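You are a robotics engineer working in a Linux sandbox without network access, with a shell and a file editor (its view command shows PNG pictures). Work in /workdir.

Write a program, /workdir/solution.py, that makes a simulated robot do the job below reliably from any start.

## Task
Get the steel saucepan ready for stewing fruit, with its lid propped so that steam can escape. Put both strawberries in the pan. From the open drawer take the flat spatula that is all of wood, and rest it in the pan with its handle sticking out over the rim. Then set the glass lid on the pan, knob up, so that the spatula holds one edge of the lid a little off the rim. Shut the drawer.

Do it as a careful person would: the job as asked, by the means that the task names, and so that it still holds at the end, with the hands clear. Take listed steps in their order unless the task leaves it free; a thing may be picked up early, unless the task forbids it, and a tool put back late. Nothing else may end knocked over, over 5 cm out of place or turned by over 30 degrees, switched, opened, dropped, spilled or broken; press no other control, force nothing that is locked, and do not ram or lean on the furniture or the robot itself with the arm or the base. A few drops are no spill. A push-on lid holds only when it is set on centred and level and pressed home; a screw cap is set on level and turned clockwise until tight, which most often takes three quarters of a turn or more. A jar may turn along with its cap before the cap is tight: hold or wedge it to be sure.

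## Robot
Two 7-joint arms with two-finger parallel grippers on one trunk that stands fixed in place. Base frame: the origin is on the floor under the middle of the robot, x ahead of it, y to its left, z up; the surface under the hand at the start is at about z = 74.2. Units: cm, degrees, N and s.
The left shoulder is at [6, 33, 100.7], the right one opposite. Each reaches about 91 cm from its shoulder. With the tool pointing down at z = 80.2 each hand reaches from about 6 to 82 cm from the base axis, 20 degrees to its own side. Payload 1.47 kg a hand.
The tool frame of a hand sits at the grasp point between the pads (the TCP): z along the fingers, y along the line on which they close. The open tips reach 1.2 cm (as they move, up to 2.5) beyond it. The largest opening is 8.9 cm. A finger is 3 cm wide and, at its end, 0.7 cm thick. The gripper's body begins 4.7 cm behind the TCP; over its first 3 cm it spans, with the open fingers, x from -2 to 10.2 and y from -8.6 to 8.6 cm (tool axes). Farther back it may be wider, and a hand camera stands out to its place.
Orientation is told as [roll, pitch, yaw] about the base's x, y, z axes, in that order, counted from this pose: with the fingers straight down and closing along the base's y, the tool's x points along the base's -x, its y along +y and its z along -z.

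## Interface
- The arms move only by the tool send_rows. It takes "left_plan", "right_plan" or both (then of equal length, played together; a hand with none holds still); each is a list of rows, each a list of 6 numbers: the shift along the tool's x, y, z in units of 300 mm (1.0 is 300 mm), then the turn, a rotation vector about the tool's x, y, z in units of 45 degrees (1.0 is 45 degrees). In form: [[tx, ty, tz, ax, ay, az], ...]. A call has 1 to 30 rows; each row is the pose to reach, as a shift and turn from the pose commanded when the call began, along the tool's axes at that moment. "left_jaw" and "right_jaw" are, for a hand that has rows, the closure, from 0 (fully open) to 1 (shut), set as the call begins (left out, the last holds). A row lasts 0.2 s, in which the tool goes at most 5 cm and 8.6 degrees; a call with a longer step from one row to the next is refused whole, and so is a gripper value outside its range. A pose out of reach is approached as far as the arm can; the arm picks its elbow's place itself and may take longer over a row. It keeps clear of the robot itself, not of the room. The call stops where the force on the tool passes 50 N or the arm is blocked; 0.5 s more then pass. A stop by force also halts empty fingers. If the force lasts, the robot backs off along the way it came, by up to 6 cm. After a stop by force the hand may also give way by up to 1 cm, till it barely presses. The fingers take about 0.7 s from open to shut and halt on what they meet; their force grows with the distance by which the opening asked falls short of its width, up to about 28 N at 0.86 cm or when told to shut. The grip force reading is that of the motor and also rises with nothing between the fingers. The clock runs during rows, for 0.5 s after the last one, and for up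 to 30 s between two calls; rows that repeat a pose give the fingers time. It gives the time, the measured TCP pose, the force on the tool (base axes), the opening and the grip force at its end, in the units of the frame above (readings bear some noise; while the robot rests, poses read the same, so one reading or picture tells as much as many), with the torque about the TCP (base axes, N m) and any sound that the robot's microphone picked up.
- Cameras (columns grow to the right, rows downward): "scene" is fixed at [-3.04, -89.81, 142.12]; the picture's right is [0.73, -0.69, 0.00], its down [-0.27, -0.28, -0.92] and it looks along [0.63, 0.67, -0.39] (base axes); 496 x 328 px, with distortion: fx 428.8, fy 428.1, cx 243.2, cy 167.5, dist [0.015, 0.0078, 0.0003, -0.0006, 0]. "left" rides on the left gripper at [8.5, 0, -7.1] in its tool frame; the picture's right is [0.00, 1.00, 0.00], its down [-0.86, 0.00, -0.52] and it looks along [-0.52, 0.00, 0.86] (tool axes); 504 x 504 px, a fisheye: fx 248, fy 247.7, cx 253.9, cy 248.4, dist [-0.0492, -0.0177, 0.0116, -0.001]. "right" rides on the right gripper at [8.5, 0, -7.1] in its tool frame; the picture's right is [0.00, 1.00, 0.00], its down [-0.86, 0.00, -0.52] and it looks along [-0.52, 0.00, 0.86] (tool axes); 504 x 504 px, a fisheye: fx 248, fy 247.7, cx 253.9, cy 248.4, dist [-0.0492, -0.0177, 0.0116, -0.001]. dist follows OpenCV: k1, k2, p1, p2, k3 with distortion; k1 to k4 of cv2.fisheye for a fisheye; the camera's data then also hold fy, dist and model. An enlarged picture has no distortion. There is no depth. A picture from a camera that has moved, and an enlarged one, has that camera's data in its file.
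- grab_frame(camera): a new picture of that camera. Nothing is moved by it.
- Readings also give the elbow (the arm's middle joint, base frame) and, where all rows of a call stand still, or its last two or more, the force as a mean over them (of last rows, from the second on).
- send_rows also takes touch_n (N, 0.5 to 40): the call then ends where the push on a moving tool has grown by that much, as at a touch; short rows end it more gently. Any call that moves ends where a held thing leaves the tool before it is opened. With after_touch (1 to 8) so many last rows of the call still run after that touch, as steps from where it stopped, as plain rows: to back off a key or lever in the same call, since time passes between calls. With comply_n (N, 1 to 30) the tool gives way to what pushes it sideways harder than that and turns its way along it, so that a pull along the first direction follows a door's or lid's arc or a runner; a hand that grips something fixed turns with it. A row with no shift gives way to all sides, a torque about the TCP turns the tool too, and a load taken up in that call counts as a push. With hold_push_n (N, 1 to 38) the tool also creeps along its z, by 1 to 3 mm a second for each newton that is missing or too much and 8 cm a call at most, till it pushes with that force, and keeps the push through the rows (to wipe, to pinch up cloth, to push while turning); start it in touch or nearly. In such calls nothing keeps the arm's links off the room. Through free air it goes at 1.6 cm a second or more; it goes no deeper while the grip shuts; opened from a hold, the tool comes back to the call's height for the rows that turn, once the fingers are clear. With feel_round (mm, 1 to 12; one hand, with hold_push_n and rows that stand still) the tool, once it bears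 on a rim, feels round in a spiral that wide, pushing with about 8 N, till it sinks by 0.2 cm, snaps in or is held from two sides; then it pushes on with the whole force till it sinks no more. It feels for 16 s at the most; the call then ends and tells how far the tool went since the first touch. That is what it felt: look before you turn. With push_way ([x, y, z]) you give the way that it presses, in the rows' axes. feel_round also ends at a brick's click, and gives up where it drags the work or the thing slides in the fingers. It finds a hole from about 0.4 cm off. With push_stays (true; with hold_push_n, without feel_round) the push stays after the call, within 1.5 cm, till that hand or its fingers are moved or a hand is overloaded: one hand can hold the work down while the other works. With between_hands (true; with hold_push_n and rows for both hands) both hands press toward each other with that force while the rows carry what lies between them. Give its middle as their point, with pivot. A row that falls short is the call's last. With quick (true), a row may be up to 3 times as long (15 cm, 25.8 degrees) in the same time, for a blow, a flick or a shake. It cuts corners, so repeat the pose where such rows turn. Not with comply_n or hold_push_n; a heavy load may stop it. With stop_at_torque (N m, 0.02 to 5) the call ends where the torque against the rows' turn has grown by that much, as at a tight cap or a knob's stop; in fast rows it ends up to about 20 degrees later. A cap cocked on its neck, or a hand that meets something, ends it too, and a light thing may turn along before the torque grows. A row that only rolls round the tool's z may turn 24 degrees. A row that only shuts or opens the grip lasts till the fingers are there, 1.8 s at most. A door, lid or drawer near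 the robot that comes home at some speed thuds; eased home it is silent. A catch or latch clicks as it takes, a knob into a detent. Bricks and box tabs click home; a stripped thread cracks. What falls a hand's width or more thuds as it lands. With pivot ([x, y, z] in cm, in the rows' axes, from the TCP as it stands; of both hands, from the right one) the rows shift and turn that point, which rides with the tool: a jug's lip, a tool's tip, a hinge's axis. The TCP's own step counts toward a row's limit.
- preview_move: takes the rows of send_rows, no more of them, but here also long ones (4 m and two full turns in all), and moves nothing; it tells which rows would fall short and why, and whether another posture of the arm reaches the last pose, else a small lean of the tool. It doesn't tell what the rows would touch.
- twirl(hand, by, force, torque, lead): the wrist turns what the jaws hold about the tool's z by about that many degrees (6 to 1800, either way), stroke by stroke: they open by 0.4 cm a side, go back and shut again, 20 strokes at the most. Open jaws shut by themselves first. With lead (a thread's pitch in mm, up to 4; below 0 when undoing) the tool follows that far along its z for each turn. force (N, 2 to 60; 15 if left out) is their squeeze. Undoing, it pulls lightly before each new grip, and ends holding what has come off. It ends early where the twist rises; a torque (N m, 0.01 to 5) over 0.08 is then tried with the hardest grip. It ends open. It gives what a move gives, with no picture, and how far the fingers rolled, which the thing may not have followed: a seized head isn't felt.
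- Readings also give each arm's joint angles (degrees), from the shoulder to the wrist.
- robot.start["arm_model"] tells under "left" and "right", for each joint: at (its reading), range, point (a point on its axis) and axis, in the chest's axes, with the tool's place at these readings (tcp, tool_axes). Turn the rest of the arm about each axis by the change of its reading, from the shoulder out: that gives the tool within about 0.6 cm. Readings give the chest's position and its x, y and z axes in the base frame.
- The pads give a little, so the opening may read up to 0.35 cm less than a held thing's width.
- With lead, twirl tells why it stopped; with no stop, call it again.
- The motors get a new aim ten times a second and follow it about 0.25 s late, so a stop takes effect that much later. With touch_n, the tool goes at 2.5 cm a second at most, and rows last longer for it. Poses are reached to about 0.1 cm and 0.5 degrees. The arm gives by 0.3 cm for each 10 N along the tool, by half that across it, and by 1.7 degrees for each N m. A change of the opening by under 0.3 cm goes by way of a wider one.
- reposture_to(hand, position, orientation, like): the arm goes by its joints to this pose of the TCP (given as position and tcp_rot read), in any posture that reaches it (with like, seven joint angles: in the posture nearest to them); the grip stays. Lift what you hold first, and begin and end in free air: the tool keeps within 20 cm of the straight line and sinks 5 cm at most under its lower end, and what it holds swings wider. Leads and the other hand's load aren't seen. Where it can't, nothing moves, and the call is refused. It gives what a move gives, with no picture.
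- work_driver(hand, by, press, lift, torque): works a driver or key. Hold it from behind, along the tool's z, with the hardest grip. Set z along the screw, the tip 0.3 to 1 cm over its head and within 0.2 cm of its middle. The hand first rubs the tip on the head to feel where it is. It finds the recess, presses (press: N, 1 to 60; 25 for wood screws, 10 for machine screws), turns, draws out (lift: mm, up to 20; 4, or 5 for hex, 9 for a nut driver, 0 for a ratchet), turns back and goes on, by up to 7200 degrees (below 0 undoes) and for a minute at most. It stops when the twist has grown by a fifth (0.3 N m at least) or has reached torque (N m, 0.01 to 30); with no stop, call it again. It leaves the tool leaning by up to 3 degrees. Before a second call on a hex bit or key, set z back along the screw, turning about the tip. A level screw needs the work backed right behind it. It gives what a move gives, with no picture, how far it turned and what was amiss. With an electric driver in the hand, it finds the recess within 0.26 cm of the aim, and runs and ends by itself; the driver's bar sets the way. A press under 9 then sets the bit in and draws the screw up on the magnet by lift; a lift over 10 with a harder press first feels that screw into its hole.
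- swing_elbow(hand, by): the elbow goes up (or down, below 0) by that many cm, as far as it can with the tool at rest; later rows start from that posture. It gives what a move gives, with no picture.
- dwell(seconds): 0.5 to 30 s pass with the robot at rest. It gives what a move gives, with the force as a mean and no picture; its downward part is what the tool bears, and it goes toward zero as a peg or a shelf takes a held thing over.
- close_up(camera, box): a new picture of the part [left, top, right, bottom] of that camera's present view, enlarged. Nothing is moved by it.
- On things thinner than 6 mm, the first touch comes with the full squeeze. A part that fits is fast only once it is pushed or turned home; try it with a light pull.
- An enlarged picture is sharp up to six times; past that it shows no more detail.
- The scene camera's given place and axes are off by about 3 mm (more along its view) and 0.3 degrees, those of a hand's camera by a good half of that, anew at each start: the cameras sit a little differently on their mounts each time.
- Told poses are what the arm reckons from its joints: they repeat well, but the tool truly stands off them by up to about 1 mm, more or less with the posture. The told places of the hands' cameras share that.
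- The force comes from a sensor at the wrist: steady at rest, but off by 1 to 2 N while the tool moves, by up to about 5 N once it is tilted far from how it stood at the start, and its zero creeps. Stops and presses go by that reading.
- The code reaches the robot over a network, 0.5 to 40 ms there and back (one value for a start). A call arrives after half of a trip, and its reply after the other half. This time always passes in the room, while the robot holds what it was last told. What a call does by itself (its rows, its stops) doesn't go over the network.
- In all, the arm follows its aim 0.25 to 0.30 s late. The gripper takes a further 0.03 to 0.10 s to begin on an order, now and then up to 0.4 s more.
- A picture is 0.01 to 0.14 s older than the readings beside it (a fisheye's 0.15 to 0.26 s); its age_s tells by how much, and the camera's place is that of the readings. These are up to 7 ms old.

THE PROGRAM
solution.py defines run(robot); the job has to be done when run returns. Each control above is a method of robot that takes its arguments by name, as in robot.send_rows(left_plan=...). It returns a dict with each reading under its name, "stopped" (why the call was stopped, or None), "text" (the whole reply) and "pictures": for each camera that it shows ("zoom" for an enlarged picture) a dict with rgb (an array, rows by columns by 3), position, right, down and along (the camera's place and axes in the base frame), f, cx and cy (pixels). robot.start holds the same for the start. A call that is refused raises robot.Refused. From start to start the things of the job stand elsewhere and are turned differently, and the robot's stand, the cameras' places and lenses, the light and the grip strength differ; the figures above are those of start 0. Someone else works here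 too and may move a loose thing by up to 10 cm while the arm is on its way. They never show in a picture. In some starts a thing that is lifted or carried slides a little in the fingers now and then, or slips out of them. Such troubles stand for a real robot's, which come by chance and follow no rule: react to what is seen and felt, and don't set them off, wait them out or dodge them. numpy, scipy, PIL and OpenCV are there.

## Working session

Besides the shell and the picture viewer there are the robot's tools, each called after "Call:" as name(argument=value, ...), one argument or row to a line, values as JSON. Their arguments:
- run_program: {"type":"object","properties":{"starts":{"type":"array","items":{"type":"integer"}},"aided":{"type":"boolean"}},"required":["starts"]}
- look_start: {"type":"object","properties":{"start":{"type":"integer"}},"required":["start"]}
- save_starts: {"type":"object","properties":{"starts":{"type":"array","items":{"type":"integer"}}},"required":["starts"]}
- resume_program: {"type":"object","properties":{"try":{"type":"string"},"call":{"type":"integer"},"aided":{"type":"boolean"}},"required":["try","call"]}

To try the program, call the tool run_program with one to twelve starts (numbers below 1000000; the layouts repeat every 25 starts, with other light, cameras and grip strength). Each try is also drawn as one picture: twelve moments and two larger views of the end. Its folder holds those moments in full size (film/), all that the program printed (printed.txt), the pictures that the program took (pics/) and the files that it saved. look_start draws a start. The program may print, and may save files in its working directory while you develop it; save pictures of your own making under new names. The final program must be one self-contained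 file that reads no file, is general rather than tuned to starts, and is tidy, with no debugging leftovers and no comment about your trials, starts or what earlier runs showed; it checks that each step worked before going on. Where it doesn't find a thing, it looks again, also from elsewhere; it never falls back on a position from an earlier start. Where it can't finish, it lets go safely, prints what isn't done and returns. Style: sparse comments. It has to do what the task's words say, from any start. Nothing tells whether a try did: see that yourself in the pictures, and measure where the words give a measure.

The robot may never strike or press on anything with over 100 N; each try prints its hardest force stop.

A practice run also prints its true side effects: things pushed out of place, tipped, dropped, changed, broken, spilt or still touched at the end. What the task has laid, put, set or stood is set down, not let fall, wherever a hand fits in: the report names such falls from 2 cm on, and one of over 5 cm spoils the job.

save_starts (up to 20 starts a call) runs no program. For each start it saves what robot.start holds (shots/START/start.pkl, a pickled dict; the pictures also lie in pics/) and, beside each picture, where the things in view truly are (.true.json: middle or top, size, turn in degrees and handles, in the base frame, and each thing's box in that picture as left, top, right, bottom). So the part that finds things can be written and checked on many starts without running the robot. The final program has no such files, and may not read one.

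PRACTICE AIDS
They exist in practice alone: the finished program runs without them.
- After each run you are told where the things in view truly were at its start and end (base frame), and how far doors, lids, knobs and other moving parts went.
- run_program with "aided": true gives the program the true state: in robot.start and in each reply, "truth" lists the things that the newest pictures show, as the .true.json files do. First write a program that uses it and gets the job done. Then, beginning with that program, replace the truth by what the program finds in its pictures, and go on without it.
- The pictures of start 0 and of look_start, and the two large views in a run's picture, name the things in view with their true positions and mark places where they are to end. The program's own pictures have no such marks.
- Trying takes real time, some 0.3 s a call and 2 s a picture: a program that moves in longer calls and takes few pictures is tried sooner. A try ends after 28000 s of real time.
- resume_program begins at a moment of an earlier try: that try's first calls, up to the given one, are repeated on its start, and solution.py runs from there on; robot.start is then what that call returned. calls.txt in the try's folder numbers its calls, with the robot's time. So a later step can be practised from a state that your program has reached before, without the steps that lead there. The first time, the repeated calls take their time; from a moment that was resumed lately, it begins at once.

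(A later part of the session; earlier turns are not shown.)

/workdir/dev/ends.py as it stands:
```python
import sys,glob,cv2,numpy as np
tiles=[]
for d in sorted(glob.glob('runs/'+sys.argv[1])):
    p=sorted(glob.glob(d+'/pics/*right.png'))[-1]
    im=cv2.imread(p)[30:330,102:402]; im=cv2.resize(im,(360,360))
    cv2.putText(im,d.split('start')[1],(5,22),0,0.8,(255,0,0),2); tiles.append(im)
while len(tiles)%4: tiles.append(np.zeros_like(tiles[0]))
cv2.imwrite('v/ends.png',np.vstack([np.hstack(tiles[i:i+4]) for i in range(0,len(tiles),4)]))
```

View /workdir/v/ends2.png

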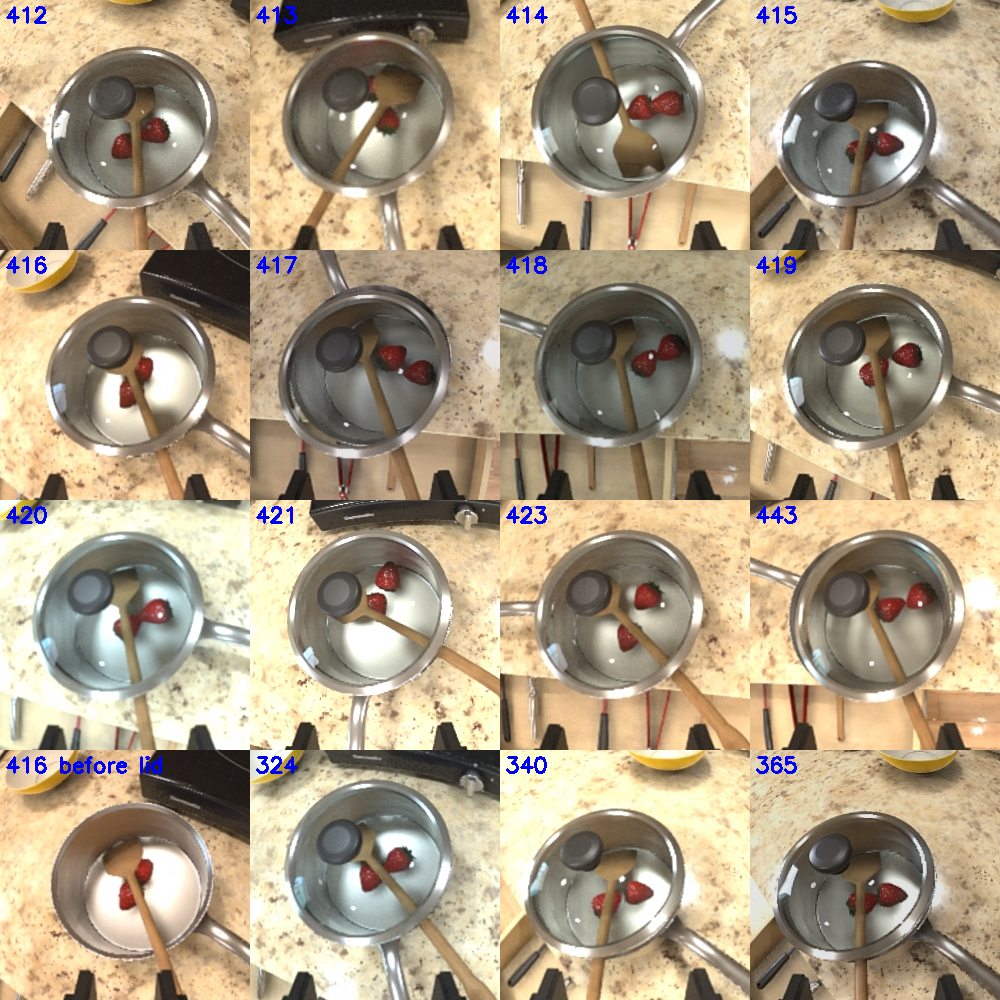

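Call:
run_program(
  starts=[400,401,402,404,405,406,407,408,409,410,411,424],
)

```text
start 400: the program ran to its end; ended at 363 s after 282 calls; force stops 0; side effects: none; picture: runs/061_start400/film.png
truly, at the start (base frame, cm): strawberry middle [70.4, 26.3, 92.6], turned -108.0 degrees; saucepan middle [68.0, -6.7, 95.9], turned -88.0 degrees; strawberry middle [67.6, 32.4, 92.3], turned -5.0 degrees; wooden spatula middle [39.8, -20.7, 74.8], turned -3.0 degrees; centre top drawer middle [40.7, 4.3, 76.5], slid to 30.0 (shut 0.0, open 46.0); saucepan lid middle [62.9, -45.9, 93.9], turned 34.0 degrees
truly, at the end (base frame, cm): strawberry middle [69.9, -1.7, 92.6], turned 137.0 degrees; saucepan middle [68.0, -6.8, 95.9], turned -88.0 degrees; strawberry middle [66.5, 2.6, 92.8], turned -30.0 degrees; wooden spatula middle [63.2, -0.8, 99.0], turned 29.0 degrees; centre top drawer middle [70.7, 4.3, 76.5], slid to -0.0 (shut 0.0, open 46.0); saucepan lid middle [67.9, 1.9, 103.4], turned 76.0 degrees
truly, parts that move: centre top drawer slides from 0 (shut) to 460 (open) mm: 300 at the start, -0 to 300 on the way, -0 at the end; kitchen scale tare button slides from 0 (shut) to 2 (open) mm: -0 at the start, -0 to -0 on the way, -0 at the end; blender speed dial turns from 0 (shut) to 120 (open) degrees: 0 at the start, 0 to 0 on the way, 0 at the end; portable cooktop heat dial turns from 210 (shut) to 0 (open) degrees: 210 at the start, 210 to 210 on the way, 210 at the end; wide top drawer slides from 0 (shut) to 460 (open) mm: 0 at the start, 0 to 0 on the way, 0 at the end; toaster browning dial turns from 0 (shut) to 250 (open) degrees: 100 at the start, 100 to 100 on the way, 100 at the end; toaster cancel button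 slides from 0 (shut) to 2 (open) mm: -0 at the start, -0 to -0 on the way, -0 at the end; toaster lever slides from 0 (shut) to 76 (open) mm: -0 at the start, -0 to -0 on the way, -0 at the end
rest_spatula: the right hand lost what it held
Done.

start 401: the program ran to its end; ended at 287 s after 222 calls; force stops 0; side effects: none; picture: runs/061_start401/film.png
truly, at the start (base frame, cm): strawberry middle [57.8, 30.7, 92.6], turned -46.0 degrees; saucepan middle [64.3, 3.2, 95.9], turned -15.0 degrees; strawberry middle [52.0, 62.9, 92.3], turned -1.0 degrees; wooden spatula middle [44.0, -22.0, 74.8], turned 0.0 degrees; centre top drawer middle [40.7, 4.3, 76.5], slid to 30.0 (shut 0.0, open 46.0); saucepan lid middle [62.8, -37.5, 93.9], turned 5.0 degrees; whisk middle [44.0, 25.0, 76.9], turned 0.0 degrees
truly, at the end (base frame, cm): strawberry middle [54.9, 5.5, 93.1], turned -20.0 degrees; saucepan middle [64.3, 3.2, 95.9], turned -15.0 degrees; strawberry middle [58.7, 2.8, 92.8], turned -55.0 degrees; wooden spatula middle [52.3, 2.0, 99.0], turned 39.0 degrees; centre top drawer middle [70.7, 4.3, 76.5], slid to -0.0 (shut 0.0, open 46.0); saucepan lid middle [56.2, 5.6, 103.4], turned 46.0 degrees
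truly, parts that move: centre top drawer slides from 0 (shut) to 460 (open) mm: 300 at the start, -0 to 300 on the way, -0 at the end; kitchen scale tare button slides from 0 (shut) to 2 (open) mm: -0 at the start, -0 to -0 on the way, -0 at the end; blender speed dial turns from 0 (shut) to 120 (open) degrees: 0 at the start, 0 to 0 on the way, 0 at the end; portable cooktop heat dial turns from 210 (shut) to 0 (open) degrees: 210 at the start, 210 to 210 on the way, 210 at the end; left top drawer slides from 0 (shut) to 460 (open) mm: 0 at the start, 0 to 0 on the way, 0 at the end; middle drawer slides from 0 (shut) to 460 (open) mm: 0 at the start, 0 to 0 on the way, 0 at the end
Done.

start 402: the program ran to its end; ended at 292 s after 218 calls; force stops 0; side effects: none; picture: runs/061_start402/film.png
truly, at the start (base frame, cm): strawberry middle [52.5, 40.0, 92.6], turned -65.0 degrees; saucepan middle [61.4, 5.1, 95.9], turned -64.0 degrees; strawberry middle [70.5, 62.2, 92.3], turned -69.0 degrees; wooden spatula middle [44.0, -17.0, 74.8], turned 0.0 degrees; centre top drawer middle [40.7, 9.3, 76.5], slid to 30.0 (shut 0.0, open 46.0); saucepan lid middle [67.7, -34.0, 93.9], turned -1.0 degrees
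truly, at the end (base frame, cm): strawberry middle [57.1, 13.3, 93.1], turned 177.0 degrees; saucepan middle [61.4, 5.1, 95.9], turned -64.0 degrees; strawberry middle [60.3, 11.2, 92.8], turned 162.0 degrees; wooden spatula middle [54.4, 8.7, 98.9], turned 49.0 degrees; centre top drawer middle [70.7, 9.3, 76.5], slid to -0.0 (shut 0.0, open 46.0); saucepan lid middle [57.8, 13.0, 103.3], turned 41.0 degrees
truly, parts that move: centre top drawer slides from 0 (shut) to 460 (open) mm: 300 at the start, -0 to 300 on the way, -0 at the end; kitchen scale tare button slides from 0 (shut) to 2 (open) mm: -0 at the start, -0 to -0 on the way, -0 at the end; portable cooktop heat dial turns from 210 (shut) to 0 (open) degrees: 210 at the start, 210 to 210 on the way, 210 at the end; blender speed dial turns from 0 (shut) to 120 (open) degrees: 0 at the start, 0 to 0 on the way, 0 at the end; dial turns from 0 (shut) to 355 (open) degrees: 0 at the start, 0 to 0 on the way, 0 at the end; toaster cancel button slides from 0 (shut) to 2 (open) mm: -0 at the start, -0 to -0 on the way, -0 at the end; toaster browning dial turns from 0 (shut) to 250 (open) degrees: 100 at the start, 100 to 100 on the way, 100 at the end; toaster lever slides from 0 (shut) to 76 (open) mm: -0 at the start, -0 to -0 on the way, -0 at the end
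Done.

start 404: the program ran to its end; ended at 365 s after 272 calls; force stops 0; side effects: none; picture: runs/061_start404/film.png
truly, at the start (base frame, cm): strawberry middle [75.0, 27.3, 92.6], turned 21.0 degrees; saucepan middle [68.0, -3.1, 95.9], turned -90.0 degrees; strawberry middle [59.5, 59.7, 92.3], turned -3.0 degrees; wooden spatula middle [53.3, -34.5, 74.8], turned 3.0 degrees; centre top drawer middle [45.7, -5.7, 76.5], slid to 30.0 (shut 0.0, open 46.0); saucepan lid middle [65.7, -43.4, 93.9], turned 60.0 degrees
truly, at the end (base frame, cm): strawberry middle [69.5, 3.7, 93.1], turned -31.0 degrees; saucepan middle [68.0, -3.1, 95.9], turned -90.0 degrees; wooden spatula middle [63.9, 2.1, 99.0], turned 39.0 degrees; centre top drawer middle [75.7, -5.7, 76.5], slid to -0.0 (shut 0.0, open 46.0); saucepan lid middle [68.2, 5.6, 103.3], turned 107.0 degrees
truly, parts that move: centre top drawer slides from 0 (shut) to 460 (open) mm: 300 at the start, -0 to 300 on the way, -0 at the end; kitchen scale tare button slides from 0 (shut) to 2 (open) mm: -0 at the start, -0 to -0 on the way, -0 at the end; left top drawer slides from 0 (shut) to 460 (open) mm: 0 at the start, 0 to 0 on the way, 0 at the end; portable cooktop heat dial turns from 210 (shut) to 0 (open) degrees: 210 at the start, 210 to 210 on the way, 210 at the end; blender speed dial turns from 0 (shut) to 120 (open) degrees: 0 at the start, 0 to 0 on the way, 0 at the end; dial turns from 0 (shut) to 355 (open) degrees: 0 at the start, 0 to 0 on the way, 0 at the end; middle drawer slides from 0 (shut) to 460 (open) mm: 0 at the start, 0 to 0 on the way, 0 at the end; wide top drawer slides from 0 (shut) to 460 (open) mm: 0 at the start, 0 to 0 on the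 way, 0 at the end
Done.

start 405: the program ran to its end; ended at 399 s after 305 calls; force stops 0; side effects: none; picture: runs/061_start405/film.png
truly, at the start (base frame, cm): strawberry middle [71.9, 45.9, 92.6], turned -41.0 degrees; saucepan middle [66.0, 9.0, 95.9], turned -174.0 degrees; strawberry middle [67.5, 22.5, 92.3], turned -179.0 degrees; wooden spatula middle [51.3, -22.9, 74.8], turned 9.0 degrees; centre top drawer middle [45.7, 4.3, 76.5], slid to 30.0 (shut 0.0, open 46.0); saucepan lid middle [63.5, -44.0, 93.9], turned -129.0 degrees
truly, at the end (base frame, cm): strawberry middle [77.2, 6.5, 92.6], turned -58.0 degrees; saucepan middle [66.0, 9.0, 95.9], turned -174.0 degrees; strawberry middle [75.6, 9.3, 92.8], turned 165.0 degrees; wooden spatula middle [70.3, 6.5, 99.0], turned 40.0 degrees; centre top drawer middle [75.7, 4.3, 76.5], slid to -0.0 (shut 0.0, open 46.0); saucepan lid middle [74.6, 10.1, 103.3], turned -85.0 degrees
truly, parts that move: centre top drawer slides from 0 (shut) to 460 (open) mm: 300 at the start, -0 to 300 on the way, -0 at the end; portable cooktop heat dial turns from 210 (shut) to 0 (open) degrees: 210 at the start, 210 to 210 on the way, 210 at the end; kitchen scale tare button slides from 0 (shut) to 2 (open) mm: -0 at the start, -0 to -0 on the way, -0 at the end; blender speed dial turns from 0 (shut) to 120 (open) degrees: 0 at the start, 0 to 0 on the way, 0 at the end; left top drawer slides from 0 (shut) to 460 (open) mm: 0 at the start, 0 to 0 on the way, 0 at the end; dial turns from 0 (shut) to 355 (open) degrees: 0 at the start, 0 to 0 on the way, 0 at the end; toaster cancel button slides from 0 (shut) to 2 (open) mm: -0 at the start, -0 to -0 on the way, -0 at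 the end; toaster browning dial turns from 0 (shut) to 250 (open) degrees: 100 at the start, 100 to 100 on the way, 100 at the end
Done.

start 406: the program ran to its end; ended at 538 s after 401 calls; force stops 0; side effects: none; picture: runs/061_start406/film.png
truly, at the start (base frame, cm): strawberry middle [68.9, 22.0, 92.6], turned 124.0 degrees; saucepan middle [69.6, -0.1, 95.9], turned 161.0 degrees; strawberry middle [80.9, 47.6, 92.3], turned 109.0 degrees; wooden spatula middle [49.0, -32.0, 74.8], turned 0.0 degrees; centre top drawer middle [45.7, -5.7, 76.5], slid to 30.0 (shut 0.0, open 46.0); saucepan lid middle [65.6, -37.8, 93.9], turned -118.0 degrees
truly, at the end (base frame, cm): strawberry middle [82.0, -4.5, 93.2], turned 164.0 degrees; saucepan middle [69.6, -0.1, 95.9], turned 161.0 degrees; strawberry middle [77.9, -2.9, 92.8], turned -159.0 degrees; wooden spatula middle [74.1, -6.6, 99.0], turned 50.0 degrees; centre top drawer middle [75.7, -5.7, 76.5], slid to -0.0 (shut 0.0, open 46.0); saucepan lid middle [77.6, -2.5, 103.3], turned -90.0 degrees
truly, parts that move: centre top drawer slides from 0 (shut) to 460 (open) mm: 300 at the start, -0 to 300 on the way, -0 at the end; kitchen scale tare button slides from 0 (shut) to 2 (open) mm: -0 at the start, -0 to -0 on the way, -0 at the end; blender speed dial turns from 0 (shut) to 120 (open) degrees: 0 at the start, 0 to 0 on the way, 0 at the end; portable cooktop heat dial turns from 210 (shut) to 0 (open) degrees: 210 at the start, 210 to 210 on the way, 210 at the end; middle drawer slides from 0 (shut) to 460 (open) mm: 0 at the start, 0 to 0 on the way, 0 at the end; left top drawer slides from 0 (shut) to 460 (open) mm: 0 at the start, 0 to 0 on the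 way, 0 at the end; dial turns from 0 (shut) to 355 (open) degrees: 0 at the start, 0 to 0 on the way, 0 at the end
put_berries_in: the left hand lost what it held
Done.

start 407: the program ran to its end; ended at 340 s after 258 calls; force stops 0; side effects: none; picture: runs/061_start407/film.png
truly, at the start (base frame, cm): strawberry middle [75.9, 60.2, 92.6], turned -7.0 degrees; saucepan middle [60.2, 16.9, 95.9], turned 104.0 degrees; strawberry middle [72.3, 54.4, 92.3], turned -19.0 degrees; wooden spatula middle [44.0, -17.0, 74.8], turned 0.0 degrees; centre top drawer middle [40.7, 9.3, 76.5], slid to 30.0 (shut 0.0, open 46.0); saucepan lid middle [61.5, -32.4, 93.9], turned -27.0 degrees
truly, at the end (base frame, cm): strawberry middle [64.3, 8.4, 92.7], turned -47.0 degrees; saucepan middle [60.2, 16.9, 95.9], turned 104.0 degrees; strawberry middle [60.6, 9.4, 92.8], turned -36.0 degrees; wooden spatula middle [59.7, 4.4, 98.9], turned 59.0 degrees; centre top drawer middle [70.7, 9.3, 76.5], slid to -0.0 (shut 0.0, open 46.0); saucepan lid middle [62.6, 9.0, 103.3], turned 9.0 degrees
truly, parts that move: centre top drawer slides from 0 (shut) to 460 (open) mm: 300 at the start, -0 to 300 on the way, -0 at the end; kitchen scale tare button slides from 0 (shut) to 2 (open) mm: -0 at the start, -0 to -0 on the way, -0 at the end; blender speed dial turns from 0 (shut) to 120 (open) degrees: 0 at the start, 0 to 0 on the way, 0 at the end; dial turns from 0 (shut) to 355 (open) degrees: 0 at the start, 0 to 0 on the way, 0 at the end; portable cooktop heat dial turns from 210 (shut) to 0 (open) degrees: 210 at the start, 210 to 210 on the way, 210 at the end; toaster cancel button slides from 0 (shut) to 2 (open) mm: -0 at the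 start, -0 to -0 on the way, -0 at the end; toaster browning dial turns from 0 (shut) to 250 (open) degrees: 100 at the start, 100 to 100 on the way, 100 at the end
Done.

start 408: the program ran to its end; ended at 330 s after 246 calls; force stops 0; side effects: none; picture: runs/061_start408/film.png
truly, at the start (base frame, cm): strawberry middle [57.9, 61.2, 92.6], turned -14.0 degrees; saucepan middle [65.6, 10.5, 95.9], turned -113.0 degrees; strawberry middle [51.3, 45.0, 92.3], turned -168.0 degrees; wooden spatula middle [40.8, -17.9, 74.8], turned 7.0 degrees; centre top drawer middle [40.7, 9.3, 76.5], slid to 30.0 (shut 0.0, open 46.0); saucepan lid middle [59.9, -27.6, 93.9], turned 150.0 degrees
truly, at the end (base frame, cm): strawberry middle [70.5, 16.6, 93.0], turned -40.0 degrees; saucepan middle [65.6, 10.5, 95.9], turned -113.0 degrees; strawberry middle [67.8, 18.4, 92.8], turned 157.0 degrees; wooden spatula middle [64.9, 14.9, 99.0], turned 40.0 degrees; centre top drawer middle [70.7, 9.3, 76.5], slid to -0.0 (shut 0.0, open 46.0); saucepan lid middle [69.1, 18.5, 103.3], turned -177.0 degrees
truly, parts that move: centre top drawer slides from 0 (shut) to 460 (open) mm: 300 at the start, -0 to 300 on the way, -0 at the end; kitchen scale tare button slides from 0 (shut) to 2 (open) mm: -0 at the start, -0 to -0 on the way, -0 at the end; portable cooktop heat dial turns from 210 (shut) to 0 (open) degrees: 210 at the start, 210 to 210 on the way, 210 at the end; blender speed dial turns from 0 (shut) to 120 (open) degrees: 0 at the start, 0 to 0 on the way, 0 at the end; middle drawer slides from 0 (shut) to 460 (open) mm: 0 at the start, 0 to 0 on the way, 0 at the end; left top drawer slides from 0 (shut) to 460 (open)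 mm: 0 at the start, 0 to 0 on the way, 0 at the end; wide top drawer slides from 0 (shut) to 460 (open) mm: 0 at the start, 0 to 0 on the way, 0 at the end; toaster cancel button slides from 0 (shut) to 2 (open) mm: -0 at the start, -0 to -0 on the way, -0 at the end
Done.

start 409: the program ran to its end; ended at 423 s after 310 calls; force stops 0; side effects: none; picture: runs/061_start409/film.png
truly, at the start (base frame, cm): strawberry middle [65.6, 11.5, 92.6], turned -71.0 degrees; saucepan middle [82.0, -0.9, 95.9], turned 86.0 degrees; strawberry middle [72.0, 34.7, 92.3], turned -158.0 degrees; wooden spatula middle [59.0, -22.0, 74.8], turned 0.0 degrees; centre top drawer middle [55.7, 4.3, 76.5], slid to 30.0 (shut 0.0, open 46.0); saucepan lid middle [78.5, -35.3, 93.9], turned 151.0 degrees
truly, at the end (base frame, cm): strawberry middle [86.1, -6.8, 92.6], turned -147.0 degrees; saucepan middle [82.0, -0.9, 95.9], turned 86.0 degrees; strawberry middle [81.6, -9.5, 92.8], turned -178.0 degrees; wooden spatula middle [76.3, -7.2, 99.2], turned -19.0 degrees; centre top drawer middle [85.7, 4.3, 76.5], slid to -0.0 (shut 0.0, open 46.0); saucepan lid middle [81.8, -9.1, 103.3], turned 171.0 degrees
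truly, parts that move: centre top drawer slides from 0 (shut) to 460 (open) mm: 300 at the start, -0 to 300 on the way, -0 at the end; portable cooktop heat dial turns from 210 (shut) to 0 (open) degrees: 210 at the start, 210 to 210 on the way, 210 at the end; pepper mill head turns from 0 (shut) to 360 (open) degrees: 0 at the start, 0 to 0 on the way, 0 at the end; kitchen scale tare button slides from 0 (shut) to 2 (open) mm: -0 at the start, -0 to -0 on the way, -0 at the end; wide top drawer slides from 0 (shut) to 460 (open) mm: 0 at the start, 0 to 0 on the way, 0 at the end; toaster cancel button slides from 0 (shut) to 2 (open) mm: -0 at the start, -0 to -0 on the way, -0 at the end; toaster browning dial turns from 0 (shut) to 250 (open) degrees: 100 at the start, 100 to 100 on the way, 100 at the end
Done.

start 410: the program ran to its end; ended at 344 s after 260 calls; force stops 0; side effects: none; picture: runs/061_start410/film.png
truly, at the start (base frame, cm): strawberry middle [69.6, 55.7, 92.6], turned 134.0 degrees; saucepan middle [67.5, 10.4, 95.9], turned -107.0 degrees; strawberry middle [59.6, 54.3, 92.3], turned -85.0 degrees; wooden spatula middle [49.0, -22.0, 74.8], turned 0.0 degrees; centre top drawer middle [45.7, 4.3, 76.5], slid to 30.0 (shut 0.0, open 46.0); saucepan lid middle [69.6, -29.2, 93.9], turned -73.0 degrees
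truly, at the end (base frame, cm): strawberry middle [72.2, 16.3, 93.1], turned 126.0 degrees; saucepan middle [67.5, 10.5, 95.9], turned -107.0 degrees; strawberry middle [69.3, 19.1, 92.8], turned 173.0 degrees; wooden spatula middle [65.9, 15.2, 99.0], turned 40.0 degrees; centre top drawer middle [75.7, 4.3, 76.5], slid to -0.0 (shut 0.0, open 46.0); saucepan lid middle [70.2, 18.9, 103.3], turned -38.0 degrees
truly, parts that move: centre top drawer slides from 0 (shut) to 460 (open) mm: 300 at the start, -0 to 300 on the way, -0 at the end; kitchen scale tare button slides from 0 (shut) to 2 (open) mm: -0 at the start, -0 to -0 on the way, -0 at the end; left top drawer slides from 0 (shut) to 460 (open) mm: 0 at the start, 0 to 0 on the way, 0 at the end; portable cooktop heat dial turns from 210 (shut) to 0 (open) degrees: 210 at the start, 210 to 210 on the way, 210 at the end; blender speed dial turns from 0 (shut) to 120 (open) degrees: 0 at the start, 0 to 0 on the way, 0 at the end; wide top drawer slides from 0 (shut) to 460 (open) mm: 0 at the start, 0 to 0 on the way, 0 at the end; toaster cancel button slides from 0 (shut) to 2 (open) mm: -0 at the start, -0 to -0 on the way, -0 at the end; toaster browning dial turns from 0 (shut) to 250 (open) degrees: 100 at the start, 100 to 100 on the way, 100 at the end
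Done.

start 411: the program ran to its end; ended at 319 s after 239 calls; force stops 0; side effects: none; picture: runs/061_start411/film.png
truly, at the start (base frame, cm): strawberry middle [57.3, 36.9, 92.6], turned 61.0 degrees; saucepan middle [64.7, 4.1, 95.9], turned -163.0 degrees; strawberry middle [70.1, 47.6, 92.3], turned 18.0 degrees; wooden spatula middle [44.0, -22.0, 74.8], turned 0.0 degrees; centre top drawer middle [40.7, 4.3, 76.5], slid to 30.0 (shut 0.0, open 46.0); saucepan lid middle [56.9, -45.3, 93.9], turned 116.0 degrees
truly, at the end (base frame, cm): strawberry middle [72.5, 7.7, 92.6], turned -65.0 degrees; saucepan middle [64.8, 4.2, 95.9], turned -163.0 degrees; strawberry middle [74.4, 4.3, 92.8], turned -43.0 degrees; wooden spatula middle [69.2, 2.9, 99.0], turned 49.0 degrees; centre top drawer middle [70.7, 4.3, 76.5], slid to -0.0 (shut 0.0, open 46.0); saucepan lid middle [72.9, 7.0, 103.3], turned 160.0 degrees
truly, parts that move: centre top drawer slides from 0 (shut) to 460 (open) mm: 300 at the start, -0 to 300 on the way, -0 at the end; kitchen scale tare button slides from 0 (shut) to 2 (open) mm: -0 at the start, -0 to -0 on the way, -0 at the end; blender speed dial turns from 0 (shut) to 120 (open) degrees: 0 at the start, 0 to 0 on the way, 0 at the end; portable cooktop heat dial turns from 210 (shut) to 0 (open) degrees: 210 at the start, 210 to 210 on the way, 210 at the end; dial turns from 0 (shut) to 355 (open) degrees: 0 at the start, 0 to 0 on the way, 0 at the end; left top drawer slides from 0 (shut) to 460 (open) mm: 0 at the start, 0 to 0 on the way, 0 at the end; toaster cancel button slides from 0 (shut) to 2 (open) mm: -0 at the start, -0 to -0 on the way, -0 at the end; toaster browning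 dial turns from 0 (shut) to 250 (open) degrees: 100 at the start, 100 to 100 on the way, 100 at the end
Done.

start 424: the program ran to its end; ended at 366 s after 278 calls; force stops 0; side effects: none; picture: runs/061_start424/film.png
truly, at the start (base frame, cm): strawberry middle [69.1, 30.5, 92.6], turned -20.0 degrees; saucepan middle [67.3, 3.3, 95.9], turned -148.0 degrees; strawberry middle [80.5, 36.2, 92.3], turned 74.0 degrees; wooden spatula middle [49.5, -15.1, 74.8], turned -5.0 degrees; centre top drawer middle [45.7, 14.3, 76.5], slid to 30.0 (shut 0.0, open 46.0); saucepan lid middle [66.3, -47.9, 93.9], turned -94.0 degrees
truly, at the end (base frame, cm): strawberry middle [76.1, 5.4, 92.6], turned -34.0 degrees; saucepan middle [67.3, 3.3, 95.9], turned -148.0 degrees; wooden spatula middle [71.7, 3.4, 99.0], turned 60.0 degrees; centre top drawer middle [75.7, 14.3, 76.5], slid to -0.0 (shut 0.0, open 46.0); saucepan lid middle [74.6, 8.1, 103.3], turned -39.0 degrees
truly, parts that move: centre top drawer slides from 0 (shut) to 460 (open) mm: 300 at the start, -0 to 300 on the way, -0 at the end; portable cooktop heat dial turns from 210 (shut) to 0 (open) degrees: 210 at the start, 210 to 210 on the way, 210 at the end; blender speed dial turns from 0 (shut) to 120 (open) degrees: 0 at the start, 0 to 0 on the way, 0 at the end; kitchen scale tare button slides from 0 (shut) to 2 (open) mm: -0 at the start, -0 to -0 on the way, -0 at the end; pepper mill head turns from 0 (shut) to 360 (open) degrees: 0 at the start, 0 to 0 on the way, 0 at the end; toaster browning dial turns from 0 (shut) to 250 (open) degrees: 100 at the start, 100 to 100 on the way, 100 at the end; wide top drawer slides from 0 (shut) to 460 (open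) mm: 0 at the start, 0 to 0 on the way, 0 at the end; toaster cancel button slides from 0 (shut) to 2 (open) mm: -0 at the start, -0 to -0 on the way, -0 at the end
Done.
```

```bash
cd /workdir; cmp solution.py dev/final_v4.py && echo same; python dev/ends.py '061*'; ls -la v/ends.png
```

```text
same
-rw-r--r-- 1 agent agent 2608143 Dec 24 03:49 v/ends.png
```

View /workdir/v/ends.png

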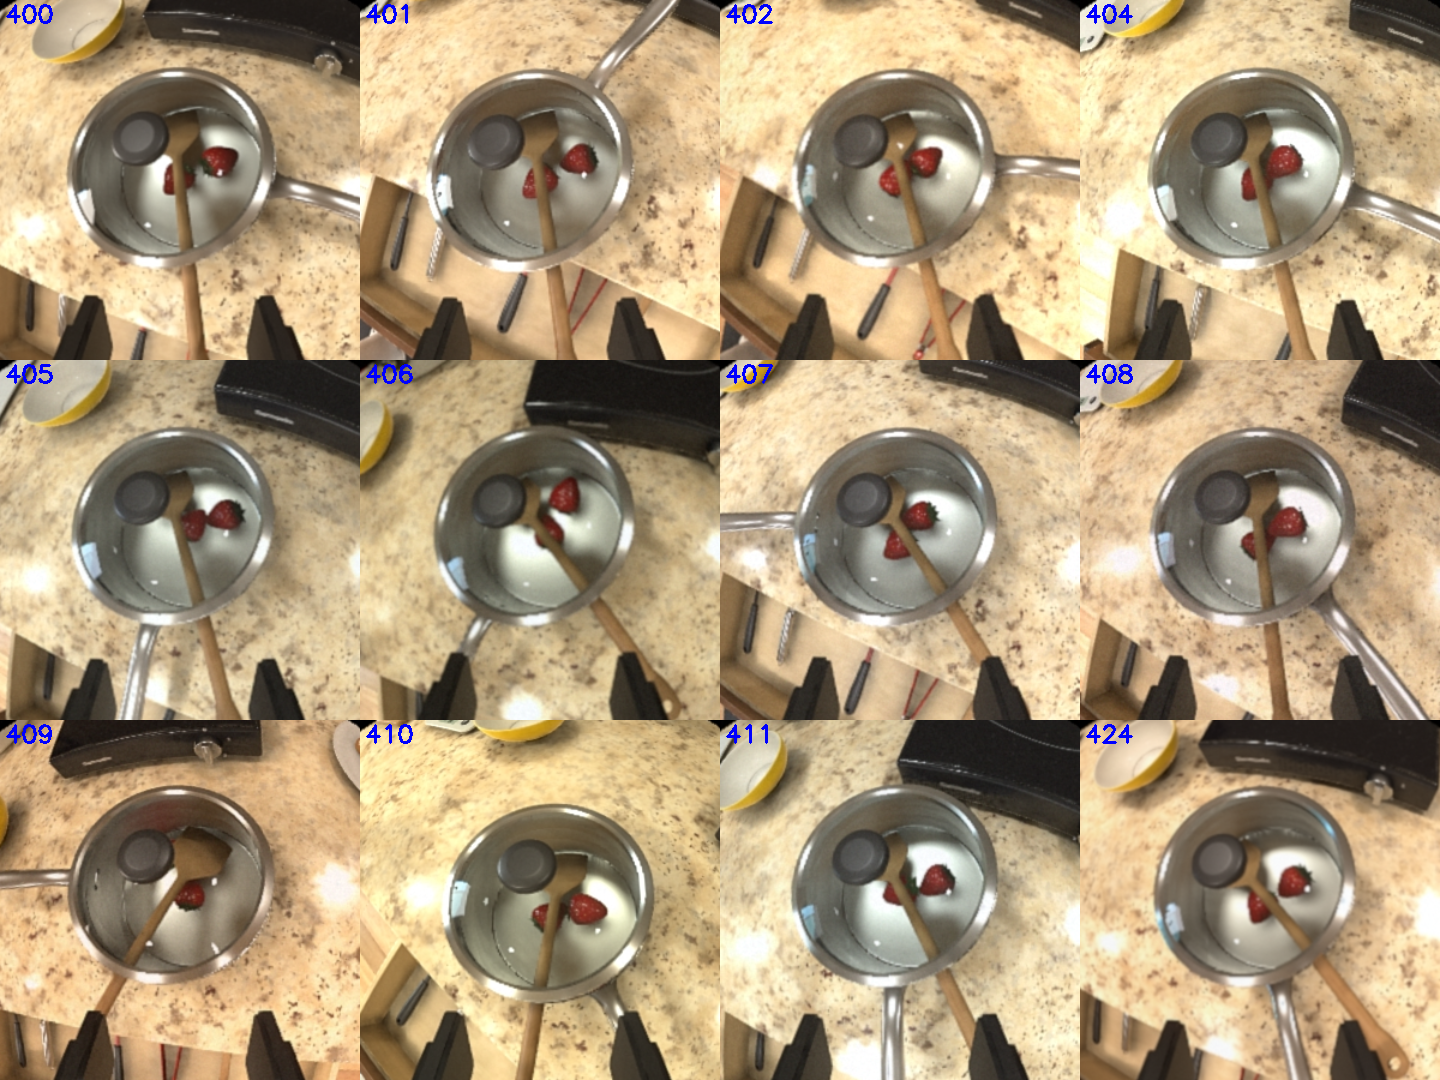

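```bash
cd /workdir; cat dev/ends.py; ls -d tries/061* 2>/dev/null || ls -d */061*
```

```text
import sys,glob,cv2,numpy as np
tiles=[]
for d in sorted(glob.glob('runs/'+sys.argv[1])):
    p=sorted(glob.glob(d+'/pics/*right.png'))[-1]
    im=cv2.imread(p)[30:330,102:402]; im=cv2.resize(im,(360,360))
    cv2.putText(im,d.split('start')[1],(5,22),0,0.8,(255,0,0),2); tiles.append(im)
while len(tiles)%4: tiles.append(np.zeros_like(tiles[0]))
cv2.imwrite('v/ends.png',np.vstack([np.hstack(tiles[i:i+4]) for i in range(0,len(tiles),4)]))
runs/061_start400
runs/061_start401
runs/061_start402
runs/061_start404
runs/061_start405
runs/061_start406
runs/061_start407
runs/061_start408
runs/061_start409
runs/061_start410
runs/061_start411
runs/061_start424
```

```bash
cd /workdir; d=runs/061_start409; ls $d $d/pics $d/film; cat $d/printed.txt; for f in $d/*.txt; do echo $f; grep -i -n "strawb" $f | head; done
python - <<'E'
import glob,cv2,numpy as np
ps=sorted(glob.glob('runs/061_start409/pics/*right.png'))[-12:]
t=[]
for p in ps:
    im=cv2.resize(cv2.imread(p),(400,400)); cv2.putText(im,p.split('/')[-1],(5,22),0,0.7,(255,0,0),2); t.append(im)
while len(t)%4: t.append(np.zeros_like(t[0]))
cv2.imwrite('v/c409.png',np.vstack([np.hstack(t[i:i+4]) for i in range(0,len(t),4)]))
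E
```

```text
runs/061_start409:
calls.txt
film
film.png
pics
printed.txt
solution.py

runs/061_start409/film:
00_0s.png
01_27s.png
02_52s.png
03_69s.png
04_91s.png
05_119s.png
06_148s.png
07_187s.png
08_234s.png
09_276s.png
10_349s.png
11_423s.png

runs/061_start409/pics:
000_left.json
000_left.png
000_right.json
000_right.png
000_scene.json
000_scene.png
002_left.json
002_left.png
004_right.json
004_right.png
013_left.json
013_left.png
017_left.json
017_left.png
022_right.json
022_right.png
025_right.json
025_right.png
031_left.json
031_left.png
039_right.json
039_right.png
043_right.json
043_right.png
089_right.json
089_right.png
093_right.json
093_right.png
103_right.json
103_right.png
110_left.json
110_left.png
114_left.json
114_left.png
118_left.json
118_left.png
168_left.json
168_left.png
170_left.json
170_left.png
177_right.json
177_right.png
181_right.json
181_right.png
222_right.json
222_right.png
231_right.json
231_right.png
236_left.json
236_left.png
240_right.json
240_right.png
244_right.json
244_right.png
250_right.json
250_right.png
255_right.json
255_right.png
262_right.json
262_right.png
268_right.json
268_right.png
281_right.json
281_right.png
286_right.json
286_right.png
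292_right.json
292_right.png
298_right.json
298_right.png
300_left.json
300_left.png
309_right.json
309_right.png
311_left.json
311_left.png
316_right.json
316_right.png
319_right.json
319_right.png
326_right.json
326_right.png
328_left.json
328_left.png
335_right.json
335_right.png
337_left.json
337_left.png
Done.
runs/061_start409/calls.txt
runs/061_start409/printed.txt
```

View /workdir/v/c409.png

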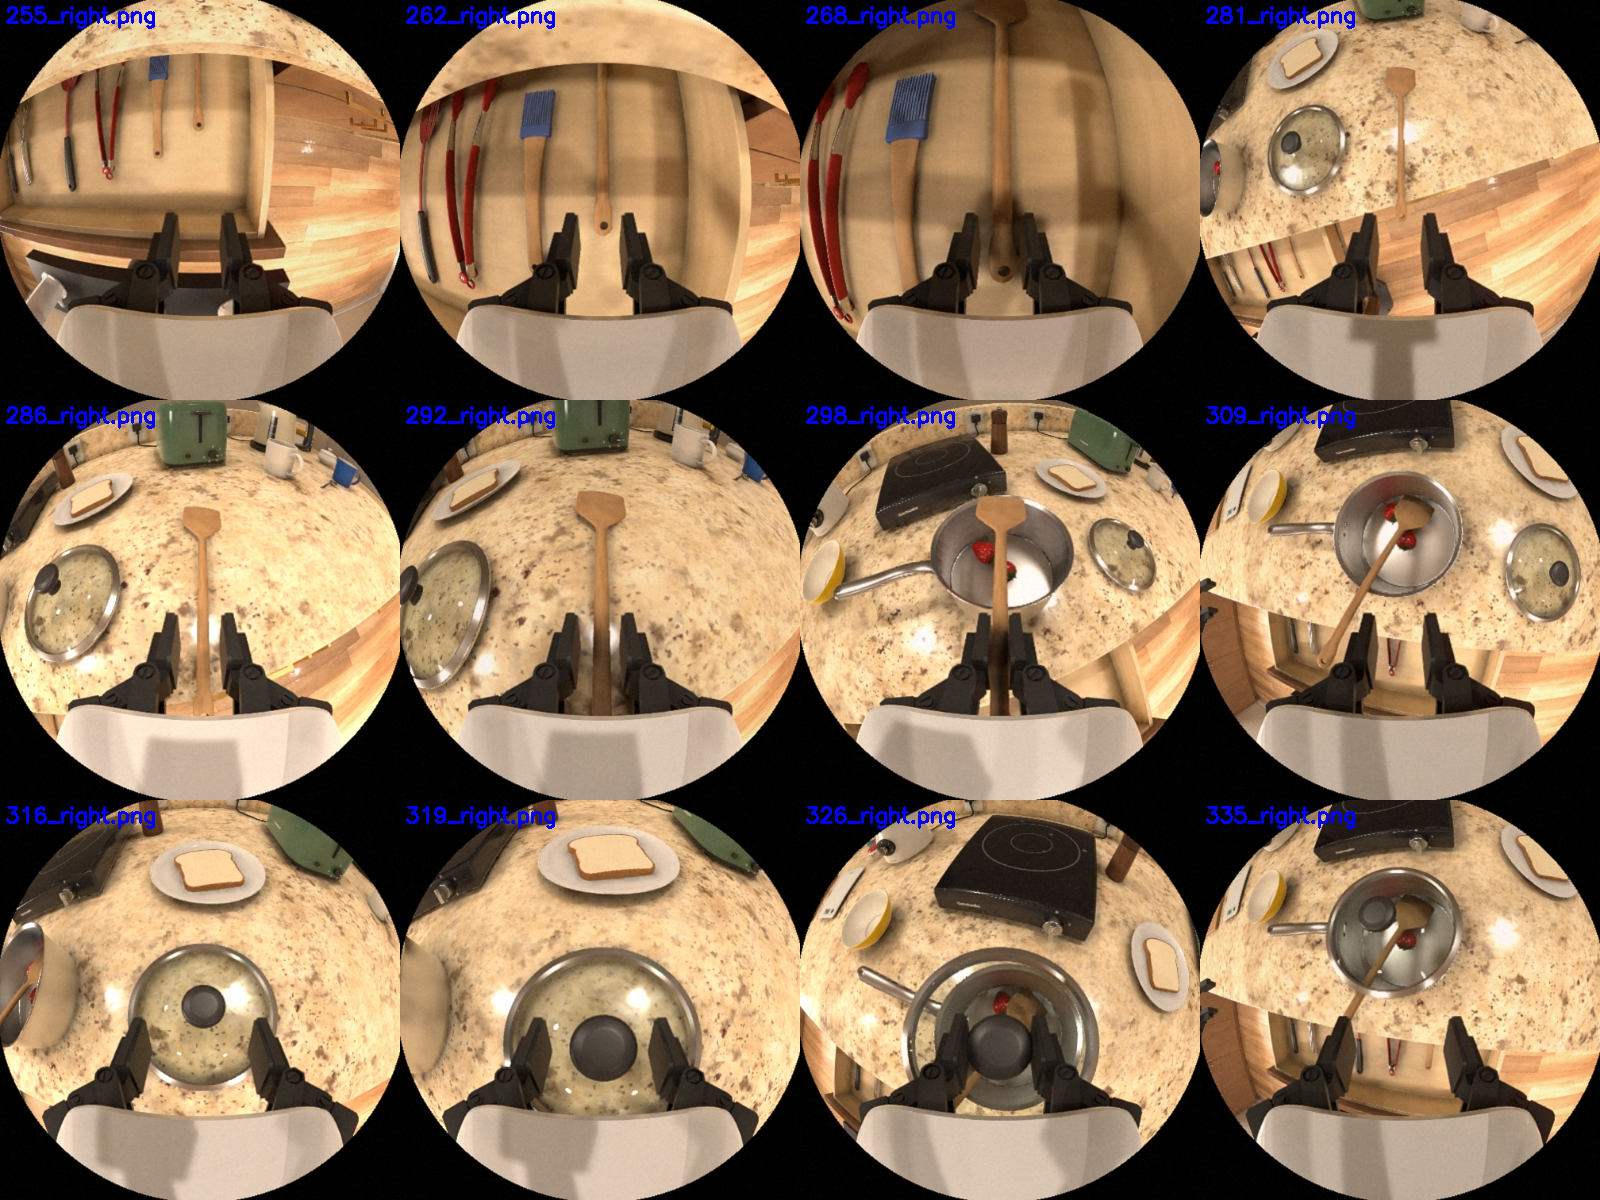

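```bash
cd /workdir; for d in runs/060_* runs/061_*; do echo "$d calls=$(wc -l < $d/calls.txt) last=$(ls $d/film | tail -1) same=$(cmp -s $d/solution.py solution.py && echo y) :: $(tr '\n' '|' < $d/printed.txt)"; done; head -5 runs/061_start409/calls.txt | cut -c1-250
python - <<'E'
import glob,cv2,numpy as np
ps=[p for p in sorted(glob.glob('runs/061_start409/pics/*.png')) if 'scene' not in p and 0<int(p.split('/')[-1][:3])<=244]
t=[]
for p in ps:
    im=cv2.resize(cv2.imread(p),(320,320)); cv2.putText(im,p.split('/')[-1],(5,22),0,0.7,(255,0,0),2); t.append(im)
while len(t)%6: t.append(np.zeros_like(t[0]))
cv2.imwrite('v/c409b.png',np.vstack([np.hstack(t[i:i+6]) for i in range(0,len(t),6)]))
E
```

```text
runs/060_start412 calls=275 last=11_387s.png same=y :: Done.|
runs/060_start413 calls=372 last=11_498s.png same=y :: Done.|
runs/060_start414 calls=271 last=11_364s.png same=y :: rest_spatula: something is in the spatula's way|Done.|
runs/060_start415 calls=266 last=11_361s.png same=y :: Done.|
runs/060_start416 calls=248 last=11_353s.png same=y :: Done.|
runs/060_start417 calls=259 last=11_323s.png same=y :: rest_spatula: the right hand lost what it held|Done.|
runs/060_start418 calls=228 last=11_303s.png same=y :: Done.|
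runs/060_start419 calls=265 last=11_345s.png same=y :: Done.|
runs/060_start420 calls=219 last=11_282s.png same=y :: Done.|
runs/060_start421 calls=336 last=11_455s.png same=y :: Done.|
runs/060_start423 calls=312 last=11_429s.png same=y :: Done.|
runs/060_start443 calls=214 last=11_293s.png same=y :: Done.|
runs/061_start400 calls=282 last=11_363s.png same=y :: rest_spatula: the right hand lost what it held|Done.|
runs/061_start401 calls=222 last=11_287s.png same=y :: Done.|
runs/061_start402 calls=218 last=11_292s.png same=y :: Done.|
runs/061_start404 calls=272 last=11_365s.png same=y :: Done.|
runs/061_start405 calls=305 last=11_399s.png same=y :: Done.|
runs/061_start406 calls=401 last=11_538s.png same=y :: put_berries_in: the left hand lost what it held|Done.|
runs/061_start407 calls=258 last=11_340s.png same=y :: Done.|
runs/061_start408 calls=246 last=11_330s.png same=y :: Done.|
runs/061_start409 calls=310 last=11_423s.png same=y :: Done.|
runs/061_start410 calls=260 last=11_344s.png same=y :: Done.|
runs/061_start411 calls=239 last=11_319s.png same=y :: Done.|
runs/061_start424 calls=278 last=11_366s.png same=y :: Done.|
1 1.1 s dwell
2 1.1 s grab_frame
3 2.1 s dwell
4 2.2 s grab_frame
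5 3.8 s send_rows
```

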